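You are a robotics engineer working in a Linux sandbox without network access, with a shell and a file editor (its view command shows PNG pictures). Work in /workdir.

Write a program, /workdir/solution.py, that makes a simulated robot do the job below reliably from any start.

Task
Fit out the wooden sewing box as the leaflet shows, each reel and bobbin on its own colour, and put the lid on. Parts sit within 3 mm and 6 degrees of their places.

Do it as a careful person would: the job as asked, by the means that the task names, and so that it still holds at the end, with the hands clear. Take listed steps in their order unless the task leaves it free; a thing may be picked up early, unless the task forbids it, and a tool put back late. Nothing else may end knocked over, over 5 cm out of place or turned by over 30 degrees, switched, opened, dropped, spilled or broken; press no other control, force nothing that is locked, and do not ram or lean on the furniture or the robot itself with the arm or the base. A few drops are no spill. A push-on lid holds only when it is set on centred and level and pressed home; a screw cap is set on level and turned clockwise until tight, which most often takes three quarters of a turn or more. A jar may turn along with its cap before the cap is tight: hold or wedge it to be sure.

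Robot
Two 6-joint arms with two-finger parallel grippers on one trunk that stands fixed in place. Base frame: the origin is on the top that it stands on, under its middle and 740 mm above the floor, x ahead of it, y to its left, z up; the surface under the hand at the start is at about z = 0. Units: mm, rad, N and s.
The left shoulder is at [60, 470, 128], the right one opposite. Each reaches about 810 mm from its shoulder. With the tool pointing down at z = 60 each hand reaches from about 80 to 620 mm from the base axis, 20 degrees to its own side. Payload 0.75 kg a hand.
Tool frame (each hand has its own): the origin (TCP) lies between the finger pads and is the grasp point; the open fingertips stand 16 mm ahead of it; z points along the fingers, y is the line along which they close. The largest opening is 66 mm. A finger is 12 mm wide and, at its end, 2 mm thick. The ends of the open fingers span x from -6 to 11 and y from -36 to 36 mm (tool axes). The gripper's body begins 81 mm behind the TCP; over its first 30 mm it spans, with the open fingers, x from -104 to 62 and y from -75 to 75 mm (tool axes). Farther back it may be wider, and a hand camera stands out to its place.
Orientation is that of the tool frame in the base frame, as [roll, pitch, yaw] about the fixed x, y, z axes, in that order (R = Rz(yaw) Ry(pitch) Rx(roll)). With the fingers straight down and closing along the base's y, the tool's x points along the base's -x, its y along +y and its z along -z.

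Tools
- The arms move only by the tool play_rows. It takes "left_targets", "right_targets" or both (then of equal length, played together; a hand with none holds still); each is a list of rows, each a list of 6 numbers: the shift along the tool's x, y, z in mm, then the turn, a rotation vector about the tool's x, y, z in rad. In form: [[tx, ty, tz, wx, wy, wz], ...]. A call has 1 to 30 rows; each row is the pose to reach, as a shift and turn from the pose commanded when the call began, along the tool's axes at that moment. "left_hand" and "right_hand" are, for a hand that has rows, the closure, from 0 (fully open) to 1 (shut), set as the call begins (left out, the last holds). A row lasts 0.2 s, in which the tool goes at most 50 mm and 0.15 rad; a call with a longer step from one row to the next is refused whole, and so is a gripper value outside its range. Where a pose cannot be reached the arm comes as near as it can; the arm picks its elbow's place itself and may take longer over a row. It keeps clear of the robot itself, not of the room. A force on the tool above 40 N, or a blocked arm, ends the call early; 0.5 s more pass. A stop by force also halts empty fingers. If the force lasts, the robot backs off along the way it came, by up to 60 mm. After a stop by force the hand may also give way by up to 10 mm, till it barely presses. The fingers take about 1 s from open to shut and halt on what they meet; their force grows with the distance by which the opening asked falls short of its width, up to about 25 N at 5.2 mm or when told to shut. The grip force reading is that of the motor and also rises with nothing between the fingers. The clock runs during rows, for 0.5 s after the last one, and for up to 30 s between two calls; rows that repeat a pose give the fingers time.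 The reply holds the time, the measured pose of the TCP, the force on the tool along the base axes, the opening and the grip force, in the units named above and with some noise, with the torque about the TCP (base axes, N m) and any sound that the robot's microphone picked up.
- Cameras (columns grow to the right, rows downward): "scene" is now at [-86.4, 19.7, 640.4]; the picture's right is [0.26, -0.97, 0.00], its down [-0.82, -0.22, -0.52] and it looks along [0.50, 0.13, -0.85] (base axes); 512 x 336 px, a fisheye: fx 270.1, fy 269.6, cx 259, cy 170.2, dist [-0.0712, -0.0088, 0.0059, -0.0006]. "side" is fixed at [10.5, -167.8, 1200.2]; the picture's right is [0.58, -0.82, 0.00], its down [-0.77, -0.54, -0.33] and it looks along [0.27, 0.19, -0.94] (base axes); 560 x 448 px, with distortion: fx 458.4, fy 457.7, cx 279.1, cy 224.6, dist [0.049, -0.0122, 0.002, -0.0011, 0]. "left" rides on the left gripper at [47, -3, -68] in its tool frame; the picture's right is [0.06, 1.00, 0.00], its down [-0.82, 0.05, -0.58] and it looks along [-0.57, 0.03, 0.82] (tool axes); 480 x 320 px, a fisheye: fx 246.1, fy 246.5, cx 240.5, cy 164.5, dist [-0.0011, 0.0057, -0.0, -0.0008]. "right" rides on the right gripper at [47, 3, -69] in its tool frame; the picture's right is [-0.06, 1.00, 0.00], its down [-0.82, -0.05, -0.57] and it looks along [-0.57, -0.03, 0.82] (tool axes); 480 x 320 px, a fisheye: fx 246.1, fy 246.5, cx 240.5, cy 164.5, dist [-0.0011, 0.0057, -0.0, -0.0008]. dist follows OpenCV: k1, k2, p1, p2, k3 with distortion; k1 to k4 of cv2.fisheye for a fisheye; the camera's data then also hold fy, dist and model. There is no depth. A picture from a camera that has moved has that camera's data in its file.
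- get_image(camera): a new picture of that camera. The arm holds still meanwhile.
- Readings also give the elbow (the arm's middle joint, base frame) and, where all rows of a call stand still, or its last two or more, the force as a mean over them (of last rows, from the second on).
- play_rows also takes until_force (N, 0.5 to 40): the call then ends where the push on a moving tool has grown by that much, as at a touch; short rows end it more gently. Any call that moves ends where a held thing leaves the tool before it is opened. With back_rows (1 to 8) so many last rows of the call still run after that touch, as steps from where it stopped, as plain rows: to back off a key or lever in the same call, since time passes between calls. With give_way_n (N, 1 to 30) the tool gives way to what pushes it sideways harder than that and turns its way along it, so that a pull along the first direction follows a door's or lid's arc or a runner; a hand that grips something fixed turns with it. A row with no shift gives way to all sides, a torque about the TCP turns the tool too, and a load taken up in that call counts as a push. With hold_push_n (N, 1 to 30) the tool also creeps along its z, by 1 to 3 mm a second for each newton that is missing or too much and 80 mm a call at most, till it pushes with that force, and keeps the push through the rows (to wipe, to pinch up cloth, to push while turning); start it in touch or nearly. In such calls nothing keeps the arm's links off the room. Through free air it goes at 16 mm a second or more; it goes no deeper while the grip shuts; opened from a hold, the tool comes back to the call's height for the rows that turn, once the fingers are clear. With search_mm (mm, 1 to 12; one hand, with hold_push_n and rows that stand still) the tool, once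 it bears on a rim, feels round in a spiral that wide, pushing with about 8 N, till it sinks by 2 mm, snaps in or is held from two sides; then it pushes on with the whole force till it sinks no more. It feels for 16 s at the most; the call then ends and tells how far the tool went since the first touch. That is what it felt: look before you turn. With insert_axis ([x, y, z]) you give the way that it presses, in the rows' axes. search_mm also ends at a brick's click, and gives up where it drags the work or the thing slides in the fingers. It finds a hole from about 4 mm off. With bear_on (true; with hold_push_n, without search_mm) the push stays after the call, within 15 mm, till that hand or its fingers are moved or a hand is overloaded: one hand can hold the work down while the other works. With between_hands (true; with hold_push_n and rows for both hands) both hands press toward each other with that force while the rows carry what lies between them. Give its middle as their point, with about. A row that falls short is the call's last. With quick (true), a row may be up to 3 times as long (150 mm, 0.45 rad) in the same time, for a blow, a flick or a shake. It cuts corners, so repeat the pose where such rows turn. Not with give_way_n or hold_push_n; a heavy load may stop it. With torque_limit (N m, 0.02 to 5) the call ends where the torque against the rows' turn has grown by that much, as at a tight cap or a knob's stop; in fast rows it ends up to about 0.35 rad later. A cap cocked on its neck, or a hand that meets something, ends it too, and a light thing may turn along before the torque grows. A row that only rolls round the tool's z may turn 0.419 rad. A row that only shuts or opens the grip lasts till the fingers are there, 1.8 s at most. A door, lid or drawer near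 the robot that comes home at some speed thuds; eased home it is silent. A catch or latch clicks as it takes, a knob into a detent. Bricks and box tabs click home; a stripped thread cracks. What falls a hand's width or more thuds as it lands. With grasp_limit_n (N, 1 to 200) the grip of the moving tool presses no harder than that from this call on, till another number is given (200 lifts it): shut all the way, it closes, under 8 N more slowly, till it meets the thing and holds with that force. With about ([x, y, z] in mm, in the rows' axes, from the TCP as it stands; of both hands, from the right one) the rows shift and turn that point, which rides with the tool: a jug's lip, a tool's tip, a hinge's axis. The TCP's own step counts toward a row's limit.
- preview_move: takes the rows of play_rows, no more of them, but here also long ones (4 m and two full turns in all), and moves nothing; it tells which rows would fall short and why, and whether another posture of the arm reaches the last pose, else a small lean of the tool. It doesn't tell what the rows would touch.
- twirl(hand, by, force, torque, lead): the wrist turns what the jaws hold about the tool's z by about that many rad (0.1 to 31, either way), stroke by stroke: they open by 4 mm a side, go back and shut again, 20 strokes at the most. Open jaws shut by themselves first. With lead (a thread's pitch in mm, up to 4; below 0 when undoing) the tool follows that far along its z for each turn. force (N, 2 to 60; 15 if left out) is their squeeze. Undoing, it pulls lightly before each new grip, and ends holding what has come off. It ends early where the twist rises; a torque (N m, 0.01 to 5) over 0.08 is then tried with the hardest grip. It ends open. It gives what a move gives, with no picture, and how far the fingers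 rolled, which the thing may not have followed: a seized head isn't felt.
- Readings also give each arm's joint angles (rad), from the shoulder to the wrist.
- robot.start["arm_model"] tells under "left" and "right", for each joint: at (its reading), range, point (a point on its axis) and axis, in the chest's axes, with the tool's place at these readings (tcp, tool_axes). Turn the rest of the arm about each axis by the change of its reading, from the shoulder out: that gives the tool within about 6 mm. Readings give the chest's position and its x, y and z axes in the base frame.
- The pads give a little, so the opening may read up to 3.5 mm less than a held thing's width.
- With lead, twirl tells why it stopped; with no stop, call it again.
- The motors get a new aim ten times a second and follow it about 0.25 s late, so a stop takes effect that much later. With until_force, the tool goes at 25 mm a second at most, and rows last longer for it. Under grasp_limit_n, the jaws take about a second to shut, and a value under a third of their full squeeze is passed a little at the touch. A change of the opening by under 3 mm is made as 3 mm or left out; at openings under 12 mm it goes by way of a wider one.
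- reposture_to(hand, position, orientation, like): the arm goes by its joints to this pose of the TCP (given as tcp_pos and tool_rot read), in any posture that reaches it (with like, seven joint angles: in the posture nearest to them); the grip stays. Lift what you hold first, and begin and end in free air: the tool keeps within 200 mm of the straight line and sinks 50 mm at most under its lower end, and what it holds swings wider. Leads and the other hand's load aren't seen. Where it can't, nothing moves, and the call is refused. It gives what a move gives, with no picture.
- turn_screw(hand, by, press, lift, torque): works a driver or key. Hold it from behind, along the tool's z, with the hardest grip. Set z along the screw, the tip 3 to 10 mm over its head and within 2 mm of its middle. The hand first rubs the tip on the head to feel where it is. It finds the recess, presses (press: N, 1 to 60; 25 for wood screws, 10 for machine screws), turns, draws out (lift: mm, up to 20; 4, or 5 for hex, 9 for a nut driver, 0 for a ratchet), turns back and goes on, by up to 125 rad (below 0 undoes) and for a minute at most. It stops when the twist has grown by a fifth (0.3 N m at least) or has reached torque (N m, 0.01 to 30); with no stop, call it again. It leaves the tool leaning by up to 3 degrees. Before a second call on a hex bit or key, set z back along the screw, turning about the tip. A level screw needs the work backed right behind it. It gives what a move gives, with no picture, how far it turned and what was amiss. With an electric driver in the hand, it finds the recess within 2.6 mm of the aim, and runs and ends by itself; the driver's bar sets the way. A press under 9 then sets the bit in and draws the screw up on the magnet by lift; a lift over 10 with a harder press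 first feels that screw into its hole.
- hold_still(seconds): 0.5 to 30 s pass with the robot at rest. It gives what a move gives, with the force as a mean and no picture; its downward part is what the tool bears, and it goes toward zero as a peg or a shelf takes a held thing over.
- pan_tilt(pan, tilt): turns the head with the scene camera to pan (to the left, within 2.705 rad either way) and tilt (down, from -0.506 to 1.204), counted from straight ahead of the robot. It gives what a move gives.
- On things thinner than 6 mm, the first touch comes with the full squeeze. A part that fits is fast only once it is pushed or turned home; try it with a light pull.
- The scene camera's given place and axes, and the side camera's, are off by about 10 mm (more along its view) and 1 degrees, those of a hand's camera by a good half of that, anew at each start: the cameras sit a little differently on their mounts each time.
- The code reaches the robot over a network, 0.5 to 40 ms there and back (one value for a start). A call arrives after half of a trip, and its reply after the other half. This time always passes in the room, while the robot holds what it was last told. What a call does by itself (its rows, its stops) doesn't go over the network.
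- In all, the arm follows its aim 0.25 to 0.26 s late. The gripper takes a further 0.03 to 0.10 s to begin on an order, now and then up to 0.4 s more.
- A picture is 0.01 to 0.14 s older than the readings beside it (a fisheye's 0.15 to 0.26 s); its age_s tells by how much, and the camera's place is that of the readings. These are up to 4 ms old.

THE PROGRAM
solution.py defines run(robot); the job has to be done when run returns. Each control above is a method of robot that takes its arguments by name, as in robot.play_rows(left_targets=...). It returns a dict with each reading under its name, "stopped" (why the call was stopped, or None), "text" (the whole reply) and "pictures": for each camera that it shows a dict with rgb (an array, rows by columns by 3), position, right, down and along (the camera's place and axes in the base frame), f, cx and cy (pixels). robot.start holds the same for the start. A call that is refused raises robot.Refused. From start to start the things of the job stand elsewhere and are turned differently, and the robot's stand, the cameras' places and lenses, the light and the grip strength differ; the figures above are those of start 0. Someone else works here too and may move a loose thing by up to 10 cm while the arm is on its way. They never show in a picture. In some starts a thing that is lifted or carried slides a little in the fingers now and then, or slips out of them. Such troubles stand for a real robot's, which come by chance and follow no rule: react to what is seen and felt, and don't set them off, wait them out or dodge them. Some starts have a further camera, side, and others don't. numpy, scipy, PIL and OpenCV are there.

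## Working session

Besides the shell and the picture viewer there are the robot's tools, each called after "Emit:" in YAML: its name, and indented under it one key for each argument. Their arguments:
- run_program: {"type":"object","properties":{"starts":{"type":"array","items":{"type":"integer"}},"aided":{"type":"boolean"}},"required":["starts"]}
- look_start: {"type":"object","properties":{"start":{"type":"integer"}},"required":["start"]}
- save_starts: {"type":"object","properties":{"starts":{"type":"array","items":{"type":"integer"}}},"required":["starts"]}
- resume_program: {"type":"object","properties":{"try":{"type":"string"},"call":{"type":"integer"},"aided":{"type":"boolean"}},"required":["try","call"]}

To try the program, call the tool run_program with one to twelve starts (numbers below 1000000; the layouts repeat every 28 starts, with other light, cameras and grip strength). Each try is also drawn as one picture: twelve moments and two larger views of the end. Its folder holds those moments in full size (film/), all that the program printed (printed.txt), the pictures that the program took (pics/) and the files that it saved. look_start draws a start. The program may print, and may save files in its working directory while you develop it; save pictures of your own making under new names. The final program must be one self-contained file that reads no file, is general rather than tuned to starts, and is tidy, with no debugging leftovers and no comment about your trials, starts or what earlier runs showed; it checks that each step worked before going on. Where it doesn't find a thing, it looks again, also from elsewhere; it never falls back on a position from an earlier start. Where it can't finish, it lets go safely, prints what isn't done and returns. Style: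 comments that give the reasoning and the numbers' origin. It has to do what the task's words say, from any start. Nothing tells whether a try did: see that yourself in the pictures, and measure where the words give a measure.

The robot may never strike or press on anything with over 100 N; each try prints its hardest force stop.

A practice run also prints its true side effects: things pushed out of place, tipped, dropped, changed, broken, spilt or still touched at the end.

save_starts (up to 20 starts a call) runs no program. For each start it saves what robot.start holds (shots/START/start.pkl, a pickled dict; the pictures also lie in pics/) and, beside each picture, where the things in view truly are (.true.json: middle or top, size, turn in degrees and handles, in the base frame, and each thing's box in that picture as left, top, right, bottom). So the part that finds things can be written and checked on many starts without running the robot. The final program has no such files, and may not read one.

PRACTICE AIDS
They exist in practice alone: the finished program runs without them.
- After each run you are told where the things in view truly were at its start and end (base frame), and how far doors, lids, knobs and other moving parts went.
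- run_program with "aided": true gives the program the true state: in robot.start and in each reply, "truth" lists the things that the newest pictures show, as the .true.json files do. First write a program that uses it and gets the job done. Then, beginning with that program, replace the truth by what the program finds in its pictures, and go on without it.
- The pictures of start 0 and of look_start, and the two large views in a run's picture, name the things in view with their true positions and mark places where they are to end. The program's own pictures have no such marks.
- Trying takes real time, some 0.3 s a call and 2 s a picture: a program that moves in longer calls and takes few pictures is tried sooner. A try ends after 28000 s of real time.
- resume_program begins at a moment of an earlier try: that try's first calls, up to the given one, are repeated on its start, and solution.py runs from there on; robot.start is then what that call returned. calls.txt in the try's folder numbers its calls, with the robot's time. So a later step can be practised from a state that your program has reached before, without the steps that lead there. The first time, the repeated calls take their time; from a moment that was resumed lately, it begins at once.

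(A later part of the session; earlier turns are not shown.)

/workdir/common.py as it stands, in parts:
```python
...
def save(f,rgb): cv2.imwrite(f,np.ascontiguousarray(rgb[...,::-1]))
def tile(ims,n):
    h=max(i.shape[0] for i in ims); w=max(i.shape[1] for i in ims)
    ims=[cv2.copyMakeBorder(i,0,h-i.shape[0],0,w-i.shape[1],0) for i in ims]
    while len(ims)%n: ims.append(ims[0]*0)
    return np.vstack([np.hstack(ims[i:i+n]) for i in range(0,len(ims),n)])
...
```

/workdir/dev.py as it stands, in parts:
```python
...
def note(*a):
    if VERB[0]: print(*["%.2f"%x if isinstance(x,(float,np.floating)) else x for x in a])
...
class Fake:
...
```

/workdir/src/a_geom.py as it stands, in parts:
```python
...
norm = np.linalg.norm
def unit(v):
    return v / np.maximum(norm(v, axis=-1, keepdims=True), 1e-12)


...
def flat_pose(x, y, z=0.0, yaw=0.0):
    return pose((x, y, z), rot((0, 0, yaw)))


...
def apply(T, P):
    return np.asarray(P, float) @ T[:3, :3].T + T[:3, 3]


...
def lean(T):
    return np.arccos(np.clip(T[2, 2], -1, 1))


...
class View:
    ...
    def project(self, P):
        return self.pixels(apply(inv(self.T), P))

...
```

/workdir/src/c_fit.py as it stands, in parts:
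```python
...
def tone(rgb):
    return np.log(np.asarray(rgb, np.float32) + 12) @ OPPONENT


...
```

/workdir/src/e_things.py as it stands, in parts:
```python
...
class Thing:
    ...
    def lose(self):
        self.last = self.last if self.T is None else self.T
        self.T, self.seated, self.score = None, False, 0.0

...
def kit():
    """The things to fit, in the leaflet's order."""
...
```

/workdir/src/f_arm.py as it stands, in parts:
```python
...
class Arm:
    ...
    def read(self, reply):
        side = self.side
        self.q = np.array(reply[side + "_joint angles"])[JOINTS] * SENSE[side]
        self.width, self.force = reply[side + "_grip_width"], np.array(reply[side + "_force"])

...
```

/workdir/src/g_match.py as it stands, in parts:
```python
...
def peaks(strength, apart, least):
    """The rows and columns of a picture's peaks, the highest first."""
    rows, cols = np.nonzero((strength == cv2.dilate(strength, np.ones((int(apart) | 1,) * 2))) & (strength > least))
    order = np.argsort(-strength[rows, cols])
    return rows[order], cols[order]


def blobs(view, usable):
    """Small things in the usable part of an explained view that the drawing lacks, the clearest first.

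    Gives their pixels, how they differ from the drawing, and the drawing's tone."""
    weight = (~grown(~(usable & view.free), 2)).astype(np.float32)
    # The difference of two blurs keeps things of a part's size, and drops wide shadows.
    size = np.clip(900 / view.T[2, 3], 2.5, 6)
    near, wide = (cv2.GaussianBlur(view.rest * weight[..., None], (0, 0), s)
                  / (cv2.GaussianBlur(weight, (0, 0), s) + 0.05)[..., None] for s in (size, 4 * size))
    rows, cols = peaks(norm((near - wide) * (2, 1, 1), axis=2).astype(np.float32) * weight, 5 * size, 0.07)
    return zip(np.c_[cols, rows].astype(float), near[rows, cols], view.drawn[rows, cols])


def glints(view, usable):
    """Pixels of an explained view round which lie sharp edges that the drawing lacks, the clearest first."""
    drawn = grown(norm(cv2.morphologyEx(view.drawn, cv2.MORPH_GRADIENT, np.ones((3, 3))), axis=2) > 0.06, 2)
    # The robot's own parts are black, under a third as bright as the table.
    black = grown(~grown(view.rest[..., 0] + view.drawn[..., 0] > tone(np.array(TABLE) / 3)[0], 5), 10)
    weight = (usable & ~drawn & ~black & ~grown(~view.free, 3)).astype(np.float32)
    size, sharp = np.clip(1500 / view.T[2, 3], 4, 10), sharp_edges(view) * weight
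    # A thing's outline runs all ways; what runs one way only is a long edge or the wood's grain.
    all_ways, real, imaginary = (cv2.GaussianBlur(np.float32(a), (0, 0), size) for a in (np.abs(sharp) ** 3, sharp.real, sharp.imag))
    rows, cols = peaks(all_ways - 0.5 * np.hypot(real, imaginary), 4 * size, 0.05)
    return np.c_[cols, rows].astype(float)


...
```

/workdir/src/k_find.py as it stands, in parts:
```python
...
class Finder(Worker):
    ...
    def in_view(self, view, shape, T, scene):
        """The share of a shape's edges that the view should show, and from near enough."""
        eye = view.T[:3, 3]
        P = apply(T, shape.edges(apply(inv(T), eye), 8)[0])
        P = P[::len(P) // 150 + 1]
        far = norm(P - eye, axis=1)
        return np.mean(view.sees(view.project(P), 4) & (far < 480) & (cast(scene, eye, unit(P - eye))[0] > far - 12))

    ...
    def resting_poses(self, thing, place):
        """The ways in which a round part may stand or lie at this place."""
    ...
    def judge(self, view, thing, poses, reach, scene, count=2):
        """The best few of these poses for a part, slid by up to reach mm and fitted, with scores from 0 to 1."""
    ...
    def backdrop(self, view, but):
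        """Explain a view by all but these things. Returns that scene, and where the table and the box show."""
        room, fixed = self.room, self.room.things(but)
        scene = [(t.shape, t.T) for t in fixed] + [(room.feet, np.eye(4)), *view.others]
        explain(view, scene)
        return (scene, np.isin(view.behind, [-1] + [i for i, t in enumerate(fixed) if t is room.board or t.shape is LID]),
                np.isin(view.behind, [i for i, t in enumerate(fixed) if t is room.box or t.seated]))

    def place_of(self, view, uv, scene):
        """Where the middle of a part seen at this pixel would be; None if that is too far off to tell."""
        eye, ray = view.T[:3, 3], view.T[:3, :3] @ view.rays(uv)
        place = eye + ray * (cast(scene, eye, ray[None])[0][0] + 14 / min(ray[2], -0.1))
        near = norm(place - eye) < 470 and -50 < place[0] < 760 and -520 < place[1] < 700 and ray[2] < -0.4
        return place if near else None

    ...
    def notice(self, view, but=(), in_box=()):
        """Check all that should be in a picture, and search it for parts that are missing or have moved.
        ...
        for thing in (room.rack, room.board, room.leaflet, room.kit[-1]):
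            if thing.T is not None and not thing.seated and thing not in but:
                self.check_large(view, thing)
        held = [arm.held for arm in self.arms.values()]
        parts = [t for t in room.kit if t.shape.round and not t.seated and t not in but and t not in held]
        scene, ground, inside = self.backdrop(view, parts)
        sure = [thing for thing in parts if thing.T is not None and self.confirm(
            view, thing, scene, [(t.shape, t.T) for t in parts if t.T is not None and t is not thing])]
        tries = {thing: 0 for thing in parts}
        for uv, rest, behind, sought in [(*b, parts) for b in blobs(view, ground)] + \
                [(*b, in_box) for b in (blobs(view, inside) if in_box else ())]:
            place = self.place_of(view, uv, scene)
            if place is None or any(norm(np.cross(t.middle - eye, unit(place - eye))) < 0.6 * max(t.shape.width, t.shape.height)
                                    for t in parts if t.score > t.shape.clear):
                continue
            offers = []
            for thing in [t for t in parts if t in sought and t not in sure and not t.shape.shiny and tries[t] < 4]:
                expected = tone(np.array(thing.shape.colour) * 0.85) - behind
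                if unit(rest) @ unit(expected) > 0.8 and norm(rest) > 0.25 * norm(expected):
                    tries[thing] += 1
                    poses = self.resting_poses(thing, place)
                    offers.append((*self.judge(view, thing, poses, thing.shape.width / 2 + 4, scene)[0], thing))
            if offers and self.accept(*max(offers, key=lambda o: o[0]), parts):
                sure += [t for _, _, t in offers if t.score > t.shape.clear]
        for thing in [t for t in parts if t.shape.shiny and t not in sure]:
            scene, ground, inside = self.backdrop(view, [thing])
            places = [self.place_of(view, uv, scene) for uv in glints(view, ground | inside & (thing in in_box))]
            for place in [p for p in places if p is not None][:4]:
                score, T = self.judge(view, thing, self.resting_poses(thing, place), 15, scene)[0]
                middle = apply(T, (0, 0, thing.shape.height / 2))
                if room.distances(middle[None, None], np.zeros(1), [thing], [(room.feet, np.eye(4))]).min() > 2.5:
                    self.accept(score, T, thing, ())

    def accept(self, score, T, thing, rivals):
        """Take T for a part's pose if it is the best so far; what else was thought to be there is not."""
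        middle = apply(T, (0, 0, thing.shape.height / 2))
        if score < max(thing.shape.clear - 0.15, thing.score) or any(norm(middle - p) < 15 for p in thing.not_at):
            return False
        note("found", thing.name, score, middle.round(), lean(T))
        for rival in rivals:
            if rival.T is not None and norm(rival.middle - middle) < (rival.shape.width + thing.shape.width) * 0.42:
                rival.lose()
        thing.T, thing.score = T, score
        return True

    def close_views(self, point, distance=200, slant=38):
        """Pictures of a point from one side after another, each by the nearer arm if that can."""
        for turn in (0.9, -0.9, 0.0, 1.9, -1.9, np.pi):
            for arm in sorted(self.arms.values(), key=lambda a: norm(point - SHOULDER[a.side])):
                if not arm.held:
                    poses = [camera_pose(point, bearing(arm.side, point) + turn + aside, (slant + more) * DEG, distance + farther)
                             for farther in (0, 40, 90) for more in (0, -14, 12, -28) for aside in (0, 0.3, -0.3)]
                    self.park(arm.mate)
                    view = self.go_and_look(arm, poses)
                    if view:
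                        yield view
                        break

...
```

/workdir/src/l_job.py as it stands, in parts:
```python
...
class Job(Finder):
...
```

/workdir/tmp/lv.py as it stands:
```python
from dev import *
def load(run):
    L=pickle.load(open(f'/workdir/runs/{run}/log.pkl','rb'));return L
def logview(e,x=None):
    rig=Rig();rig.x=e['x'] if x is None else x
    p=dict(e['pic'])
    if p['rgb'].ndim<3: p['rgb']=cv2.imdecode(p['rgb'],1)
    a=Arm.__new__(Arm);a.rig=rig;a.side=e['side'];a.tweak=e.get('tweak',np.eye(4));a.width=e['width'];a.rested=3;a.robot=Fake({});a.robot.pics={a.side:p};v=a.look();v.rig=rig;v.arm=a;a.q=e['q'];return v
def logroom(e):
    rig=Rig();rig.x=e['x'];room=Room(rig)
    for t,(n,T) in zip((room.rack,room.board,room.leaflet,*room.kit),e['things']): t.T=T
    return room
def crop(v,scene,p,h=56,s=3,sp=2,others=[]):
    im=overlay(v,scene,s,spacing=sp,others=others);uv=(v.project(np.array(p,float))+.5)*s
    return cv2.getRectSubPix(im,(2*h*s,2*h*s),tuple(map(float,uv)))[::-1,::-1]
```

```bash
            large.score = 0.0
            for view in self.close_views(large.T[:3, 3], 280, 25):
                self.check_large(view, large)
                if large.score:
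                    return

    def find_box_again(self):
        """Someone has moved the box: find it with the head, then with a free hand."""
        for arm in self.arms.values():
            self.park(arm)
        self.find_box(self.head_view(), self.rig.box())
        self.calibrate(next(arm for arm in self.arms.values() if not arm.held), 3)

'''+s[b:]
s=s.replace('''    def find_box(self, view):
        score, T = self.find_large(view, [(BOX, np.eye(4))], np.arange(24) * 15 * DEG, [self.room.box, *self.room.kit])
''','''    def find_box(self, view, last=None):
        group = [(BOX, np.eye(4))] + [(thing.shape, thing.seat) for thing in self.room.kit if thing.seated]
        yaws = np.arange(24) * 15 * DEG if last is None else heading(last) + np.arange(-4, 5) * 12 * DEG
        score, T = self.find_large(view, group, yaws, [self.room.box, *self.room.kit])
''')
a=s.index('    def overview(');b=s.index('    def calibrate(')
s=s[:a]+'''    def find_rack(self, view):
        """Find the rack, with the dividers that have not been taken from it."""
        room = self.room
        slots = {thing: slot for thing, slot in zip(room.kit, RACK_SLOTS) if not thing.handled}
        group = [(RACK, np.eye(4))] + [(thing.shape, slot) for thing, slot in slots.items()]
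        score, T = self.find_large(view, group, np.arange(24) * 15 * DEG, [room.rack, *slots])
        note("rack", score)
        if score > 0.5:
            room.rack.T = T
            for thing, slot in slots.items():
                thing.T = T @ slot

    def find_lid(self, view):
        lid = self.room.kit[-1]
        score, T = self.find_large(view, [(LID, np.eye(4))], np.arange(18) * 10 * DEG, [lid])
        note("lid", score)
        lid.T = T if score > 0.5 else None

    def overview(self):
        """Find the large things with the head's camera, each in what those before it leave unexplained."""
        room, view = self.room, self.head_view()
        self.find_box(view)
        self.find_rack(view)
        self.find_lid(view)
        score, T = self.find_large(view, [(BOARD, np.eye(4))], np.arange(-3, 4) * 10 * DEG, [room.board])
        room.board.T = T if score > 0.25 else None
        score, T = self.find_large(view, [(LEAFLET, np.eye(4))], np.arange(-3, 4) * 8 * DEG, [room.leaflet], LEAFLET_LEAN, [(540, 40)])
        room.leaflet.T = T if score > 0.35 else None
        self.find_walls(view)

'''+s[b:]
s=s.replace('''    def calibrate(self, arm):
        """Look at the box from six sides''','''    def calibrate(self, arm, count=6):
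        """Look at the box from several sides''').replace("(1.6, 20, 230), (-1.6, 20, 230)):","(1.6, 20, 230), (-1.6, 20, 230))[:count]:")
s=s.replace("def sweep(self, weights, done):","def sweep(self, weights, done, in_box=()):").replace("                self.notice(view)\n                rays","                self.notice(view, in_box=in_box)\n                rays").replace("poses[order], opening=FULL_OPENING)","poses[order])")
s=s.replace('''        options = []
        for arm in self.arms.values():
            poses = np.array([camera_pose(np.array([x, y, 0.0])''','''        options = []
        for arm in self.arms.values() if not done() else ():
            poses = np.array([camera_pose(np.array([x, y, 0.0])''')
open(p,'w').write(s)

p='src/j_worker.py';s=open(p).read()
s=s.replace("def go_and_look(self, arm, poses, slide=0, opening=FULL_OPENING):","def go_and_look(self, arm, poses, slide=0):").replace("self.travel(arm, poses[i], **arm.opened(opening))","self.travel(arm, poses[i], **arm.opened(FULL_OPENING))")
s=s.replace('''        self.arms = {side: Arm(robot, self.rig, side) for side in SHOULDER}

    def other(self, arm):
        return self.arms["left" if arm.side == "right" else "right"]
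''','''        self.arms = {side: Arm(robot, self.rig, side) for side in SHOULDER}
        self.arms["left"].mate, self.arms["right"].mate = self.arms["right"], self.arms["left"]
''')
s=s.replace('''        if arm.width < thing.shape.width - 5 or arm.width < 1.2 or fit.share < 0.2:
            raise Trouble("the " + thing.name + " is no longer in the hand")
''','''        if not arm.holds(thing.shape) or fit.share < 0.2:
            raise Trouble("the " + thing.name + " has slipped")
''')
open(p,'w').write(s)

p='src/f_arm.py';s=open(p).read()
s=s.replace('''            self.read(reply)
            # A picture''','''            self.read(reply)
            self.mate.read(reply)
            # A picture''')
s=s.replace('''                self.sync()
                raise''','''                self.sync()
                self.mate.sync()
                raise''')
s=s.replace('''        self.tweak = np.eye(4)
        # What''','''        self.tweak, self.mate, self.plan = np.eye(4), None, None
        # What''')
s=s.replace('''        for _ in range(5):
            here = self.tool @ frame
            miss, d = gap(goal, here), np.zeros(6)
            if max(norm(miss[:2]), abs(miss[5]) * half_length) < within:
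                break
''','''        for nudges in range(5):
            here = self.tool @ frame
            miss, d = gap(goal, here), np.zeros(6)
            if max(norm(miss[:2]), abs(miss[5]) * half_length) < within:
                break
''')
s=s.replace('''            self.nudge(d * (np.abs(d) > within / np.array([900, 900, 900, 900, 900, 300])))
''','''            self.nudge(d * (np.abs(d) > within / np.array([900, 900, 900, 900, 900, 300])))
        return nudges > 0

    def sway(self, frame, half_length, size):
        """Sway a long thing across itself, with one end, with the other and along itself, by size mm each way.

        The waist and the wrist do it, which leaves the height and the push as they are."""
        here, joints = self.tool @ frame, [0, 4, 5]
        rates = jacobian(self.side, self.q, here[:3, 3])[np.ix_([0, 1, 5], joints)]
        start, aims, last = self.aim + 0.8 * self.lag(self.q, self.way), [], np.zeros(6)
        for along, across, turn in ((0, 1, 0), (0, 0.5, 0.5), (0, 0.5, -0.5), (1, 0, 0)):
            d = np.zeros(6)
            d[joints] = np.linalg.solve(rates, [*(here[:2, :2] @ (along, across)), turn / half_length])
            for k in size * np.array([0.25, 0.5, 0.75, 1, 0.67, 0.33, 0, -0.25, -0.5, -0.75, -1, -0.67, -0.33, 0]):
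                self.way, last = np.where(np.abs(k * d - last) > 1e-4, np.sign(k * d - last), self.way), k * d
                aims.append(start + last - 0.8 * self.lag(self.q, self.way))
        self.play(aims)
''')
s=s.replace('''    def fingers(self, points):''','''    def holds(self, part):
        """Whether the opening suits the part: it reads up to 3.5 mm less than what is held."""
        return max(part.width - 5, 1.2) < self.width < part.width + 2

    def fingers(self, points):''')
open(p,'w').write(s)

p='src/e_things.py';s=open(p).read()
s=s.replace('''    entry: how far above its seat it first meets the box, and at what height it is surely in.
    drop: how far above its seat it is let go."""

    def __init__(self, width, height, colour, holds, entry, drop, half_length=0.0):''','''    gates: the heights above its seat at which it can catch on the box. bite: how far past a gate it is tried.
    drop: how far above its seat it is let go. clear: a score above which a picture surely shows it."""

    def __init__(self, width, height, colour, holds, gates, bite, drop, half_length=0.0):''')
s=s.replace("self.colour, self.entry, self.drop = colour, entry, drop","self.colour, self.gates, self.bite, self.drop, self.clear = colour, gates, bite, drop, 0.75")
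for a,b in (("entry=(33.5, 30)","gates=[33.5], bite=7.5"),("entry=(13.8, 9.5)","gates=[13.8], bite=8.5"),("entry=(8.1, 7.5)","gates=[8.1], bite=3"),("entry=(20, 15)","gates=[20], bite=9"),("entry=(17, 11)","gates=[17], bite=10"),("entry=(57.5, 48)","gates=[57.4, 51.8], bite=3"),("entry=(6, 2)","gates=[5.6], bite=3.5")): s=s.replace(a,b)
s=s.replace("s.shiny, s.topples = True, 96 * DEG","s.shiny, s.topples, s.clear = True, 96 * DEG, 0.62")
s=s.replace("self.T, self.seated, self.score, self.last, self.not_at = None, False, 0.0, None, []","self.T, self.score, self.last, self.not_at = None, 0.0, None, []\n        self.seated = self.handled = False")
open(p,'w').write(s)
E
sed -i 's/self\.other(\([a-z]*\))/\1.mate/g' src/*.py; sed -i 's/J\.other(a)/a.mate/g' devtail.py
cat > src/l_job.py <<'E'
# ----------------------------------------------------------------------------------------------
# The job
# ----------------------------------------------------------------------------------------------
# Where to aim, in mm off the seat, if a part doesn't go in: what the pictures say may be off a little.
PROBES = [(0, 0), (0, 0), (0.8, 0.8), (-0.8, -0.8), (0.8, -0.8), (-0.8, 0.8)]


class Job(Finder):
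    def approach(self, arm, thing, plan, more=()):
        """Bring the open hand over a thing and look again. Returns whether the plan still suits."""
        part, start = thing.shape, squared(thing.shape, thing.T)
        target = start @ plan.take
        try:
            self.rise(arm)
            self.travel(arm, above(target, start), **arm.opened(opening_to_take(part)))
            if not arm.reaches(target):
                raise Trouble("the hand would come too near to the robot")
        except Trouble:
            self.room.refused.append((arm.side, target))
            raise
        view = self.look(arm)
        thing.T = start
        if not more:
            self.notice(view, [thing] if part.round else ())
        # The rack's turn may have been settled only now, which swaps a divider's ends.
        if norm(gap(thing.T, start)[3:]) > 0.3:
            return False
        if not self.refit(thing, [view], 7):
            if not more:
                thing.lose()
                self.notice(view)
            return False
        before, now = (pose_costs(self.room, arm.side, T @ plan.take, thing, T, opening_to_take(part), more)
                       for T in (start, thing.T))
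        return np.isfinite(now) and now < before + 6

    def grasp(self, arm, thing, plan):
        """Go down round the thing, shut the fingers, and check that they hold it."""
        part = thing.shape
        arm.line(raised(thing.T @ plan.take, 4), 20, 3)
        self.refit(thing, [self.look(arm)], 2)
        target = thing.T @ plan.take
        arm.line(target, 10, 1)
        arm.settle(np.eye(4), target, 1.0)
        off = gap(arm.tool, target)[:3]
        arm.grip(0)
        note("grasp", off, arm.width)
        if not arm.holds(part):
            self.let_go(arm, opening_to_take(part))
            thing.score = 0.0
            raise Trouble("the fingers missed the " + thing.name)
        # The pads centre the thing. From here on its axes are those in which it will be left.
        hold = inv(arm.tool) @ thing.T
        hold[1, 3] -= (hold @ plan.take)[1, 3]
        arm.held, arm.plan, thing.handled = thing, plan, True
        arm.hold = arm.first_hold = hold @ plan.take @ inv(plan.leave)
        plan.box = self.rig.box()

    def take(self, thing):
        """Find a thing and pick it up. Returns the arm that holds it, or None if that needs another go."""
        part = thing.shape
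        if thing.T is None:
            self.seek(thing)
        if thing.T is not None and part.round and (part.shiny or lean(thing.T) > 0.06 or thing.score < part.clear):
            self.study(thing)
        if thing.T is None:
            raise Trouble("the " + thing.name + " is not to be found")
        plan = next_move(self.room, thing)
        if plan is None:
            self.room.refused.clear()
            raise Trouble("no hand can get at the " + thing.name)
        note("==", thing.name, plan.side, plan.onto, plan.cost, thing.T[:3, 3], lean(thing.T))
        arm = self.arms[plan.side]
        self.park(arm.mate)
        if not self.approach(arm, thing, plan):
            return None
        self.grasp(arm, thing, plan)
        self.rise(arm, 3)
        self.measure_load(arm, fresh=True)
        return arm

    def let_go(self, arm, opening):
        self.carry(arm)
        arm.grip(opening)
        arm.held = None
        self.rise(arm, 3)

    def post_helper(self, arm):
        """Bring the other hand's camera to where it sees the held thing from the side."""
        helper, T = arm.mate, self.rig.box() @ arm.held.seat
        target, toward = T[:3, 3] * (1, 1, 0) + UP * 80, bearing(helper.side, T[:3, 3])
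        options = [(3 * abs(np.cos(azimuth - heading(T))) ** 2 + abs(turn) / 2 + distance / 100 - 2 * slant, azimuth, slant, distance)
                   for turn in np.arange(-6, 7) * 0.25 for azimuth in [toward + turn]
                   for slant in np.array([50, 60, 68]) * DEG for distance in (230, 270, 320)]
        view = self.go_and_look(helper, [camera_pose(target, *option[1:]) for option in sorted(options)])
        return helper if view else None

    def respin(self, arm, goal):
        """If the held thing can't be left at goal as it sits in the fingers, turn it about its axis till it can."""
        thing, part = arm.held, arm.held.shape
        spins = [flat_pose(0, 0, 0, a) for a in np.arange(0, 6.28, np.pi / 12 if part.round else np.pi)]
        tools = np.array([goal @ spin @ inv(arm.hold) for spin in spins])
        cost = pose_costs(self.room, arm.side, tools, thing, goal, opening_to_leave(part), least=-1.5)
        note("spin", cost[0], cost.min())
        cost[0] -= 5
        if not np.isfinite(cost.min()):
            raise Trouble("there is no room for the hand as it holds the " + thing.name)
        arm.hold, arm.first_hold = (hold @ inv(spins[cost.argmin()]) for hold in (arm.hold, arm.first_hold))

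    def arrive(self, arm, goal):
        """Carry the held thing to above goal (in its seat's axes), and make sure that the box is still there."""
        for attempt in range(3):
            T = self.rig.box() @ arm.held.seat @ goal
            self.rise(arm)
            self.respin(arm, T)
            self.travel(arm, above(T @ inv(arm.hold), T))
            view = self.measure_load(arm)[0]
            helper = None if arm.held.shape.round else self.post_helper(arm)
            fits = [v.box_fit for v in (self.measure_load(arm, helper) if helper else [view]) if v.box_fit]
            note("arrive", [(f.count, round(f.share, 2)) for f in fits])
            if any(fit.share > 0.66 - 0.1 * attempt for fit in fits):
                return helper
            self.find_box_again()
        raise Trouble("the box is not where it should be")

    def height(self, arm, helper):
        """Measure the held thing against the box. Returns how far its highest corner is above its seat."""
        views, part = self.measure_load(arm, helper), arm.held.shape
        off = inv(self.rig.box() @ arm.held.seat) @ arm.held.T
        note("off", off[:3, 3], rotvec(off) / DEG, [v.box_fit and (v.box_fit.count, round(v.box_fit.share, 2)) for v in views], arm.force)
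        return off[2, 3] + (0 if part.round else np.abs(off[2, :2]) @ part.solids[0][3:5])

    def pass_gate(self, arm, helper, at, gate, end):
        """Line the held thing up with at(gate) and dip it past that height. Returns whether it went through."""
        thing, part = arm.held, arm.held.shape
        low = max(gate - part.bite, end - 0.5)

        def above_seat():
            return (arm.tool @ arm.hold)[2, 3] - thing.seat[2, 3]

        for rounds_left in (2, 1, 0) if not part.round else (0,):
            # The shoulder's arc leads inward, so the dip begins that much farther out.
            arc = jacobian(arm.side, arm.q, thing.T[:3, 3])[:, 1]
            drift = arc * (above_seat() - max(gate - 1, end)) / -arc[2]
            if not arm.settle(arm.hold, step(at(0), -drift), 0.4, part.half_length) or not rounds_left:
                break
            self.height(arm, helper)
        arm.dip(arm.hold, above_seat() - low)
        limit = max(gate - 0.45 * part.bite, low + 1.5)
        if self.height(arm, helper) < limit:
            return True
        if part.round:
            return False
        arm.sway(arm.hold, part.half_length, 2.0)
        arm.dip(arm.hold, 2)
        return self.height(arm, helper) < limit

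    def insert(self, arm, goal):
        """Fit the held thing in its seat, ending at goal (in the seat's axes), and let go."""
        thing, part = arm.held, arm.held.shape
        gates, end = part.gates, goal[2, 3]
        helper = self.arrive(arm, goal)
        for aside in PROBES:
            def at(height):
                return self.rig.box() @ thing.seat @ pose((*aside, height), goal[:3, :3])

            arm.line(at(max(gates[0], end) + 5) @ inv(arm.hold), 15, 3)
            height = self.height(arm, helper)
            if not all(self.pass_gate(arm, helper, at, gate, end) for gate in gates):
                continue
            if not part.round and end < gates[-1] - 10:
                # A divider that is caught at one end tips in the fingers at a touch: 4 mm more would show that.
                arm.dip(arm.hold, 4)
                if self.height(arm, helper) > gates[-1] - 3.5:
                    continue
            for sway in (0, 1.5) if not part.round else (0,) if end < gates[-1] - 4 else ():
                if sway:
                    arm.sway(arm.hold, part.half_length, sway)
                arm.lower(raised(at(end), -0.5 if end else -2) @ inv(arm.hold))
                height = self.height(arm, helper)
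                if height < end + 3:
                    break
            if height < end + 3 or end > gates[-1] - 4 and part.round:
                return self.let_go(arm, opening_to_leave(part))
            gates = [height] if height < gates[-1] - 8 else gates
        raise Trouble("the " + thing.name + " would not go in")

    def set_down(self, arm, goal):
        """Stand or lay the held thing on the table; going 2 mm too low makes sure that it is down."""
        thing = arm.held
        if lean(goal) < 0.1:
            self.respin(arm, goal)
        self.travel(arm, above(goal @ inv(arm.hold), goal))
        self.measure_load(arm)
        if not arm.reaches(goal @ inv(arm.hold)):
            raise Trouble("the hand would come too near to the robot")
        arm.line(raised(goal, 10) @ inv(arm.hold), 20, 1)
        arm.lower(raised(goal, -2) @ inv(arm.hold))
        self.let_go(arm, thing.shape.width + 12)
        thing.T, thing.score = goal, 0.7
        self.notice(self.look(arm))

    def hand_over(self, giver, goal):
        """Pass the held thing to the other hand."""
        thing, taker = giver.held, giver.mate
        self.park(taker)
        self.travel(giver, goal @ inv(giver.hold))
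        self.measure_load(giver)
        more = [self.figure(giver)]
        options = plans(self.room, thing, thing.T, seat_goals(self.room, thing), "seat", [taker.side], more)
        if not options or not self.approach(taker, thing, options[0], more):
            raise Trouble("the other hand can't take the " + thing.name)
        self.grasp(taker, thing, options[0])
        giver.grip(opening_to_take(thing.shape))
        giver.held = None
        giver.line(giver.tool @ pose((0, 0, -50)), 20)
        self.park(giver)
        self.measure_load(taker, fresh=True)

    def deliver(self, arm):
        """Bring the held thing where the arm's plan wants it."""
        thing, plan = arm.held, arm.plan
        if plan.onto == "table":
            return self.set_down(arm, plan.goal)
        if plan.onto == "hand":
            self.hand_over(arm, plan.goal)
            return self.deliver(arm.mate)
        self.insert(arm, inv(plan.box @ thing.seat) @ plan.goal)
        thing.seated = True
        self.inspect(thing, [self.look(arm)])

    def sits(self, thing, view):
        """Whether a view shows a thing in its seat, well within the task's 3 mm and 6 degrees; None if it can't tell."""
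        part, seat = thing.shape, self.rig.box() @ thing.seat
        scene = self.room.scene([thing]) + view.others
        if view.box_seen is None or self.in_view(view, part, seat, scene) < 0.2:
            return None
        view.T = self.rig.box() @ inv(view.box_seen)
        prior = information(3, 0.08 if part.round else 0.02)
        fit = max((self.fit(thing, [view], seat, prior, reaches, raised(seat, dz)) for dz, reaches in ((0, (3, 2)), (4, (5, 3, 2)))),
                  key=lambda f: f.share)
        off = inv(seat) @ fit.T
        shift = norm(apply(off, UP * part.height / 2) - UP * part.height / 2)
        note("sits", thing.name, fit.count, fit.share, shift, lean(off) / DEG)
        if fit.count < 20:
            return None
        return fit.share > 0.45 and shift < 2.4 and lean(off) < (4.5 if part.round else 1.2) * DEG

    def inspect(self, thing, views):
        """Make sure that a thing sits, with more pictures if these don't show it. One that doesn't is loose again."""
        seat, against = self.rig.box() @ thing.seat, 0
        for view in itertools.chain(views, self.close_views(apply(seat, UP * thing.shape.height), 200 + thing.shape.half_length / 2, 30)):
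            verdict = self.sits(thing, view)
            against += verdict is False
            if verdict or against > 3:
                break
        if not verdict and against:
            thing.seated, thing.T, thing.score = False, seat, 0.0

    def put_aside(self, arm):
        """Change the arm's plan: the held thing goes onto the table, to be taken anew."""
        thing, part = arm.held, arm.held.shape
        for place in free_spots(self.room, thing, [arm.side], 8):
            goals = [flat_pose(*place, 0, yaw) for yaw in np.arange(12) * np.pi / 6]
            cost = pose_costs(self.room, arm.side, np.array(goals) @ inv(arm.hold), thing, goals[0], part.width + 12)
            if np.isfinite(cost.min()):
                arm.plan = Plan(0, arm.side, None, None, goals[cost.argmin()], "table")
                return

    def recover(self, thing):
        """After trouble, lift the hands clear and see what they still hold."""
        for arm in self.arms.values():
            try:
                arm.play([arm.aim])
                if arm.held and not arm.holds(arm.held.shape):
                    self.carry(arm)
                    arm.held.lose()
                    arm.held = None
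                self.rise(arm)
            except Trouble:
                continue

    def fit_in(self, thing):
        """Take a thing to its seat, by way of the table or the other hand if need be."""
        troubles = 0
        for _ in range(10):
            if thing.seated or troubles > 4:
                break
            try:
                arm = next((arm for arm in self.arms.values() if arm.held), None) or self.take(thing)
                if arm:
                    self.deliver(arm)
            except Trouble as trouble:
                note("TROUBLE", trouble)
                print(trouble)
                troubles += 1
                self.recover(thing)
                for arm in self.arms.values():
                    if arm.held and (thing.shape.round or troubles > 3):
                        self.put_aside(arm)

    def work(self):
        *parts, lid = self.room.kit
        self.get_ready()
        self.sweep(np.ones(len(TABLE_POINTS), np.float32), lambda: all(t.score > t.shape.clear for t in parts[3:]))
        for _ in range(2):
            for thing in parts:
                TAG[0] = thing.name
                self.fit_in(thing)
            TAG[0] = "review"
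            views = list(itertools.islice(self.close_views(apply(self.rig.box(), UP * 30), 250, 20), 2))
            for thing in [t for t in parts if t.seated]:
                self.inspect(thing, views)
            if all(thing.seated for thing in parts):
                TAG[0] = "lid"
                return self.fit_in(lid)


def run(robot):
    job = Job(robot)
    try:
        job.work()
    except Trouble as trouble:
        print(trouble)
    for arm in job.arms.values():
        try:
            job.park(arm)
        except Trouble as trouble:
            print(trouble)
    left = [thing.name for thing in job.room.kit if not thing.seated]
    print("Not done: " + ", ".join(left) if left else "The box is fitted out and its lid is on.")
E
python - <<'E'
p='/workdir/src/a_geom.py';s=open(p).read();s=s.replace("import copy\n","import copy\nimport itertools\n");open(p,'w').write(s)
p='/workdir/src/i_plan.py';s=open(p).read()
s=s.replace("def pose_costs(room, side, tools, thing, thing_T, opening, more=()):","def pose_costs(room, side, tools, thing, thing_T, opening, more=(), least=0.5):").replace("d.min(1) < 0.5]] = np.inf","d.min(1) < least]] = np.inf")
s=s.replace('''    options = plans(room, thing, start, seats, "seat")[:1] if lean(start) < 1 else []
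''','''    options = plans(room, thing, start, seats, "seat")[:1] if lean(start) < (0.1 if part.round else 1) else []
''')
s=s.replace('''    if not options and part.round and lean(start) > 1:
        options = by_turning(room, thing, start)
''','''    if not options and part.round:
        options = by_turning(room, thing, start) if lean(start) > 1 else plans(room, thing, start, seats, "seat")
''')
open(p,'w').write(s)
E
./build; cat > tmp/c5.py <<'E'
exec(open('tmp/lv.py').read())
def TR(n): return {t['name'].replace(' cotton','').replace(' plastic','').replace('round ','').replace('silver ',''):t for t in truth(n)}
def replay(n,run='018',verbose=False,upto=99):
    D=load(f'{run}_start{n}');L=D['log'];tr=TR(n%28);J=Job(Fake(D['start']));room=J.room;first=True;t0=time.time();k=0;when={};done=0
    for i,e in enumerate(L):
        if e['tag']!='sweep': continue
        k+=1
        if first:
            for t,(nm,T) in zip((room.rack,room.board,room.leaflet,*room.kit),e['things']): t.T=T
            for a,T in e['walls'].items(): room.walls[a]=Thing('wall',WALL);room.walls[a].T=T
            first=False
        J.rig.x=e['x'].copy();J.rig.P=J.rig.P*0+np.eye(33)*1e-8
        v=logview(e);os='left' if e['side']=='right' else 'right';v.others=[arm_figure(os,J.rig.tool(os,e['other'][0]),e['other'][0],e['other'][1])]
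        VERB[0]=verbose
        if verbose: print('--- view',i)
        J.notice(v)
        off=np.median([t.middle-tr[t.name]['centre'] for t in room.kit[3:-1] if t.T is not None] or [np.zeros(3)],axis=0)
        off=np.clip(off,-12,12)
        for th in room.kit[3:-1]:
            ok=th.T is not None and norm((th.middle-off-tr[th.name]['centre'])[:2])<13
            when.setdefault(th.name,'');when[th.name]+='.' if th.T is None else ('+' if ok else 'X') if th.score>th.shape.clear else ('-' if ok else 'x')
        if not done and all(t.score>t.shape.clear for t in room.kit[3:-1]): done=k
    out=[]
    for th in room.kit[3:-1]:
        t=tr[th.name];w=when[th.name]
        if w[-1]!='+' or 'X' in w or 'x' in w or '+.' in w or abs(lean(th.T)/DEG-t.get('tilt',0))>9: out.append('%s %s %.2f tilt %d/%d'%(th.name,w,th.score,-1 if th.T is None else lean(th.T)/DEG,t.get('tilt',0)))
    print(n,'%ds'%(time.time()-t0),'done at',done,'of',k,'; '.join(out),flush=True)
if __name__=='__main__':
    for n in sys.argv[1:]: replay(int(n.strip('v')),verbose='v' in n)
E
(./py tmp/c5.py 1 3 5 6 10 > tmp/a.txt 2>&1 &  ./py tmp/c5.py 14 15 16 21 23 > tmp/b.txt 2>&1; wait); cat tmp/a.txt tmp/b.txt
```

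```text
1 15s done at 13 of 16 thimble xXXX++++++++++++ 0.75 tilt 2/0
3 17s done at 0 of 16 tape measure ................ 0.00 tilt -1/0; thimble .xxxx----------- 0.35 tilt 1/95
5 17s done at 11 of 17 
6 16s done at 11 of 15 green bobbin .xx++++++++++++ 0.88 tilt 0/0; red bobbin ...X+++++++++++ 0.90 tilt 4/0; needle case ...x+++++++++++ 0.89 tilt 0/0
10 15s done at 10 of 14 green bobbin .X++++++++++++ 0.87 tilt 1/0
14 17s done at 0 of 14 yellow bobbin +++++++------- 0.64 tilt 2/0; thimble ...+XXX+++++++ 0.82 tilt 1/0
15 12s done at 5 of 14 
16 17s done at 0 of 15 needle case .--XXXXXX++++++ 0.87 tilt 91/90; pincushion ...------------ 0.74 tilt 6/0
21 16s done at 0 of 15 thimble xxxxxxxxxxxxxxx 0.58 tilt 2/95
23 11s done at 0 of 13 blue reel .------------ 0.69 tilt 84/90; green bobbin .------------ 0.75 tilt 1/0; needle case X++++++++++++ 0.90 tilt 2/0
```

```bash
cd /workdir; cat > tmp/c13.py <<'E'
exec(open('tmp/lv.py').read())
n=3;D=load(f'018_start{n}');L=D['log'];J=Job(Fake(D['start']));room=J.room;first=True;ims=[];th=room.kit[-5];p=np.array([272,184,19.])
for i,e in enumerate(L):
    if e['tag']!='sweep': continue
    if first:
        for t,(nm,T) in zip((room.rack,room.board,room.leaflet,*room.kit),e['things']): t.T=T
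        first=False
    J.rig.x=e['x'].copy();v=logview(e);v.others=[];J.notice(v)
    if J.in_view(v,th.shape,flat_pose(272,184,8),[])>.8:
        scene,ground,inside=J.backdrop(v,room.kit[3:-1]);uv0=v.project(p)
        B=[(uv,rest,behind) for uv,rest,behind in blobs(v,ground) if norm(uv-uv0)<25]
        ex=lambda b:tone(np.array(th.shape.colour)*.85)-b
        print(i,[(uv-uv0,r,round(unit(r)@unit(ex(b)),2),ex(b)) for uv,r,b in B],J.judge(v,th,J.resting_poses(th,p),28,scene)[0][0]);ims.append(crop(v,[],p,h=50,s=1))
save('tmp/o.png',big(tile(ims,8),1.5))
E
./py tmp/c13.py
```

```text
14 [(array([ 16.1 , -13.99]), array([-0.33,  0.08, -0.  ], dtype=float32), np.float64(0.59), array([-0.16,  0.39, -0.02])), (array([  0.1 , -21.99]), array([-0.28,  0.12, -0.06], dtype=float32), np.float64(0.72), array([-0.15,  0.31, -0.22])), (array([-3.9 ,  0.01]), array([ 0.13, -0.06, -0.19], dtype=float32), np.float64(-0.01), array([-0.15,  0.32, -0.2 ]))] 0.7073391992671817
16 [(array([15.82,  3.46]), array([-0.43,  0.2 ,  0.06], dtype=float32), np.float64(0.72), array([-0.16,  0.4 ,  0.01])), (array([-4.18,  0.46]), array([ 0.11, -0.03, -0.21], dtype=float32), np.float64(0.23), array([-0.15,  0.31, -0.22]))] 0.8181913390551527
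22 [(array([  5.14, -14.74]), array([-0.35,  0.25, -0.01], dtype=float32), np.float64(0.74), array([-0.15,  0.31, -0.22])), (array([-10.86,  13.26]), array([-0.35,  0.14,  0.01], dtype=float32), np.float64(0.66), array([-0.15,  0.4 ,  0.  ])), (array([ 5.14, 19.26]), array([-0.3 ,  0.03,  0.02], dtype=float32), np.float64(0.44), array([-0.15,  0.4 ,  0.  ])), (array([-1.86,  1.26]), array([ 0.11,  0.1 , -0.  ], dtype=float32), np.float64(0.36), array([-0.16,  0.4 ,  0.01]))] 0.7481586956384271
27 [(array([ 11.55, -11.48]), array([-0.34,  0.24, -0.  ], dtype=float32), np.float64(0.73), array([-0.15,  0.31, -0.22])), (array([-3.45, -0.48]), array([ 0.13,  0.07, -0.03], dtype=float32), np.float64(0.13), array([-0.16,  0.4 ,  0.01]))] 0.8277407884597778
28 [(array([ 6.71, -9.55]), array([-0.38,  0.26,  0.  ], dtype=float32), np.float64(0.72), array([-0.15,  0.31, -0.22])), (array([-1.29,  2.45]), array([0.05, 0.16, 0.01], dtype=float32), np.float64(0.77), array([-0.16,  0.4 ,  0.01])), (array([-22.29,  -2.55]), array([-0.24,  0.02,  0.02], dtype=float32), np.float64(0.4), array([-0.14,  0.4 ,  0.  ])), (array([ 5.71, 15.45]), array([-0.23,  0.07,  0.03], dtype=float32), np.float64(0.59), array([-0.14,  0.4 ,  0.  ]))] 0.6876871168088283
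```

View /workdir/tmp/o.png

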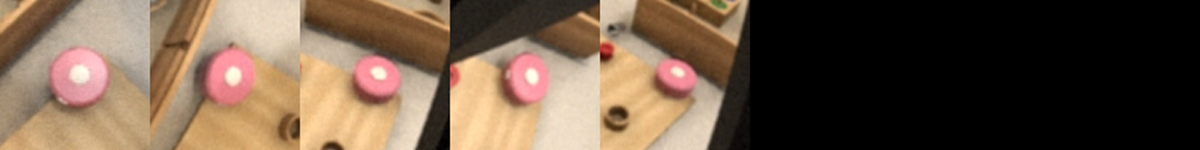

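```bash
cd /workdir; python - <<'E'
p='src/g_match.py';s=open(p).read()
a=s.index('def blobs(');b=s.index('def glints(')
s=s[:a]+'''def blobs(view, usable, part):
    """Pixels of an explained view round which a part's colour suits better than the drawing's, the clearest first."""
    # Brightness counts for little, as shadows change it too; at half size that is quick and exact enough.
    rest, drawn = view.rest[::2, ::2] * np.float32((0.6, 1, 1)), view.drawn[::2, ::2]
    expected = np.float32((tone(np.array(part.colour) * 0.85) - drawn) * (0.6, 1, 1))
    along = (rest * expected).sum(2)
    likeness = np.clip(2 * along / ((expected ** 2).sum(2) + 0.01), 0, 1)
    likeness *= np.clip((along / (norm(rest, axis=2) * norm(expected, axis=2) + 1e-6) - 0.7) / 0.25, 0, 1)
    size = part.width * view.f / max(view.T[2, 3], 100) / 8
    near, wide = (cv2.GaussianBlur(likeness * (usable & view.free)[::2, ::2], (0, 0), s) for s in (size, 3 * size))
    rows, cols = peaks(near - wide, 5 * size, 0.08)
    return 2.0 * np.c_[cols, rows]


'''+s[b:]
open(p,'w').write(s)
p='src/k_find.py';s=open(p).read()
a=s.index('        tries = {thing: 0');b=s.index('        for thing in [t for t in parts if t.shape.shiny')
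s=s[:a]+'''        offers = []
        for thing in [t for t in parts if t not in sure and t.score < 0.85 and not t.shape.shiny]:
            places = [self.place_of(view, uv, scene) for uv in blobs(view, ground | inside & (thing in in_box), thing.shape)]
            places = [p for p in places if p is not None and not any(t.score > 0.82 and norm(
                np.cross(t.middle - eye, unit(p - eye))) < 0.6 * max(t.shape.width, t.shape.height) for t in parts)]
            offers += [(*self.judge(view, thing, self.resting_poses(thing, place), thing.shape.width / 3 + 6, scene)[0], thing)
                       for place in places[:3]]
        for offer in sorted(offers, key=lambda o: -o[0]):
            self.accept(*offer, parts)
'''+s[b:]
a=s.index('    def accept(');b=s.index('    def close_views(')
s=s[:a]+'''    def accept(self, score, T, thing, parts):
        """Take T for a part's pose if that is its best so far, and better than what else was thought to be there."""
        middle = apply(T, (0, 0, thing.shape.height / 2))
        rivals = [t for t in parts if t.T is not None and norm(t.middle - middle) < (t.shape.width + thing.shape.width) * 0.45]
        if score > max(thing.shape.clear - 0.15, thing.score, *[t.score for t in rivals]) \\
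                and all(norm(middle - place) > 15 for place in thing.not_at):
            note("found", thing.name, score, middle.round(), lean(T))
            for rival in rivals:
                rival.lose()
            thing.T, thing.score = T, score

'''+s[b:]
s=s.replace("max(thing.shape.clear - 0.15, thing.score, *[t.score for t in rivals])","max([thing.shape.clear - 0.15] + [t.score for t in (thing, *rivals)])")
open(p,'w').write(s)
E
(./py tmp/c5.py 1 3 5 6 10 > tmp/a.txt 2>&1 &  ./py tmp/c5.py 14 15 16 21 23 > tmp/b.txt 2>&1; wait); cat tmp/a.txt tmp/b.txt
```

```text
1 11s done at 13 of 16 blue reel XX++++++++++++++ 0.90 tilt 0/0; blue bobbin xx++++++++++++++ 0.90 tilt 3/0; needle case .x++++++++++++++ 0.90 tilt 4/0; thimble xx++++++++++++++ 0.77 tilt 2/0
3 12s done at 0 of 16 blue bobbin x+++++++++++++++ 0.90 tilt 1/0; red bobbin xxxxxxxx++++++++ 0.90 tilt 2/0; thimble .xxxx----------- 0.35 tilt 1/95
5 12s done at 11 of 17 
6 16s done at 15 of 15 green reel ...++++++++++++ 0.80 tilt 6/20; green bobbin .xx++++++++++++ 0.89 tilt 1/0
10 13s done at 10 of 14 blue bobbin x+++++++++++++ 0.89 tilt 1/0
14 14s done at 0 of 14 yellow bobbin +++++++------- 0.64 tilt 2/0; thimble ...+XXX+++++++ 0.82 tilt 1/0
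15 10s done at 5 of 14 needle case xxxx++++++++++ 0.90 tilt 0/0
16 14s done at 0 of 15 pincushion ...------------ 0.65 tilt 9/0
21 12s done at 0 of 15 blue bobbin xx+++++++++++++ 0.90 tilt 2/0; thimble xxxxxxxxxxxxxxx 0.58 tilt 2/95
23 10s done at 0 of 13 blue reel .------------ 0.71 tilt 84/90; needle case XXXXXXX++++++ 0.90 tilt 2/0
```

```bash
cd /workdir; ./build
```

```text
(no output)
```

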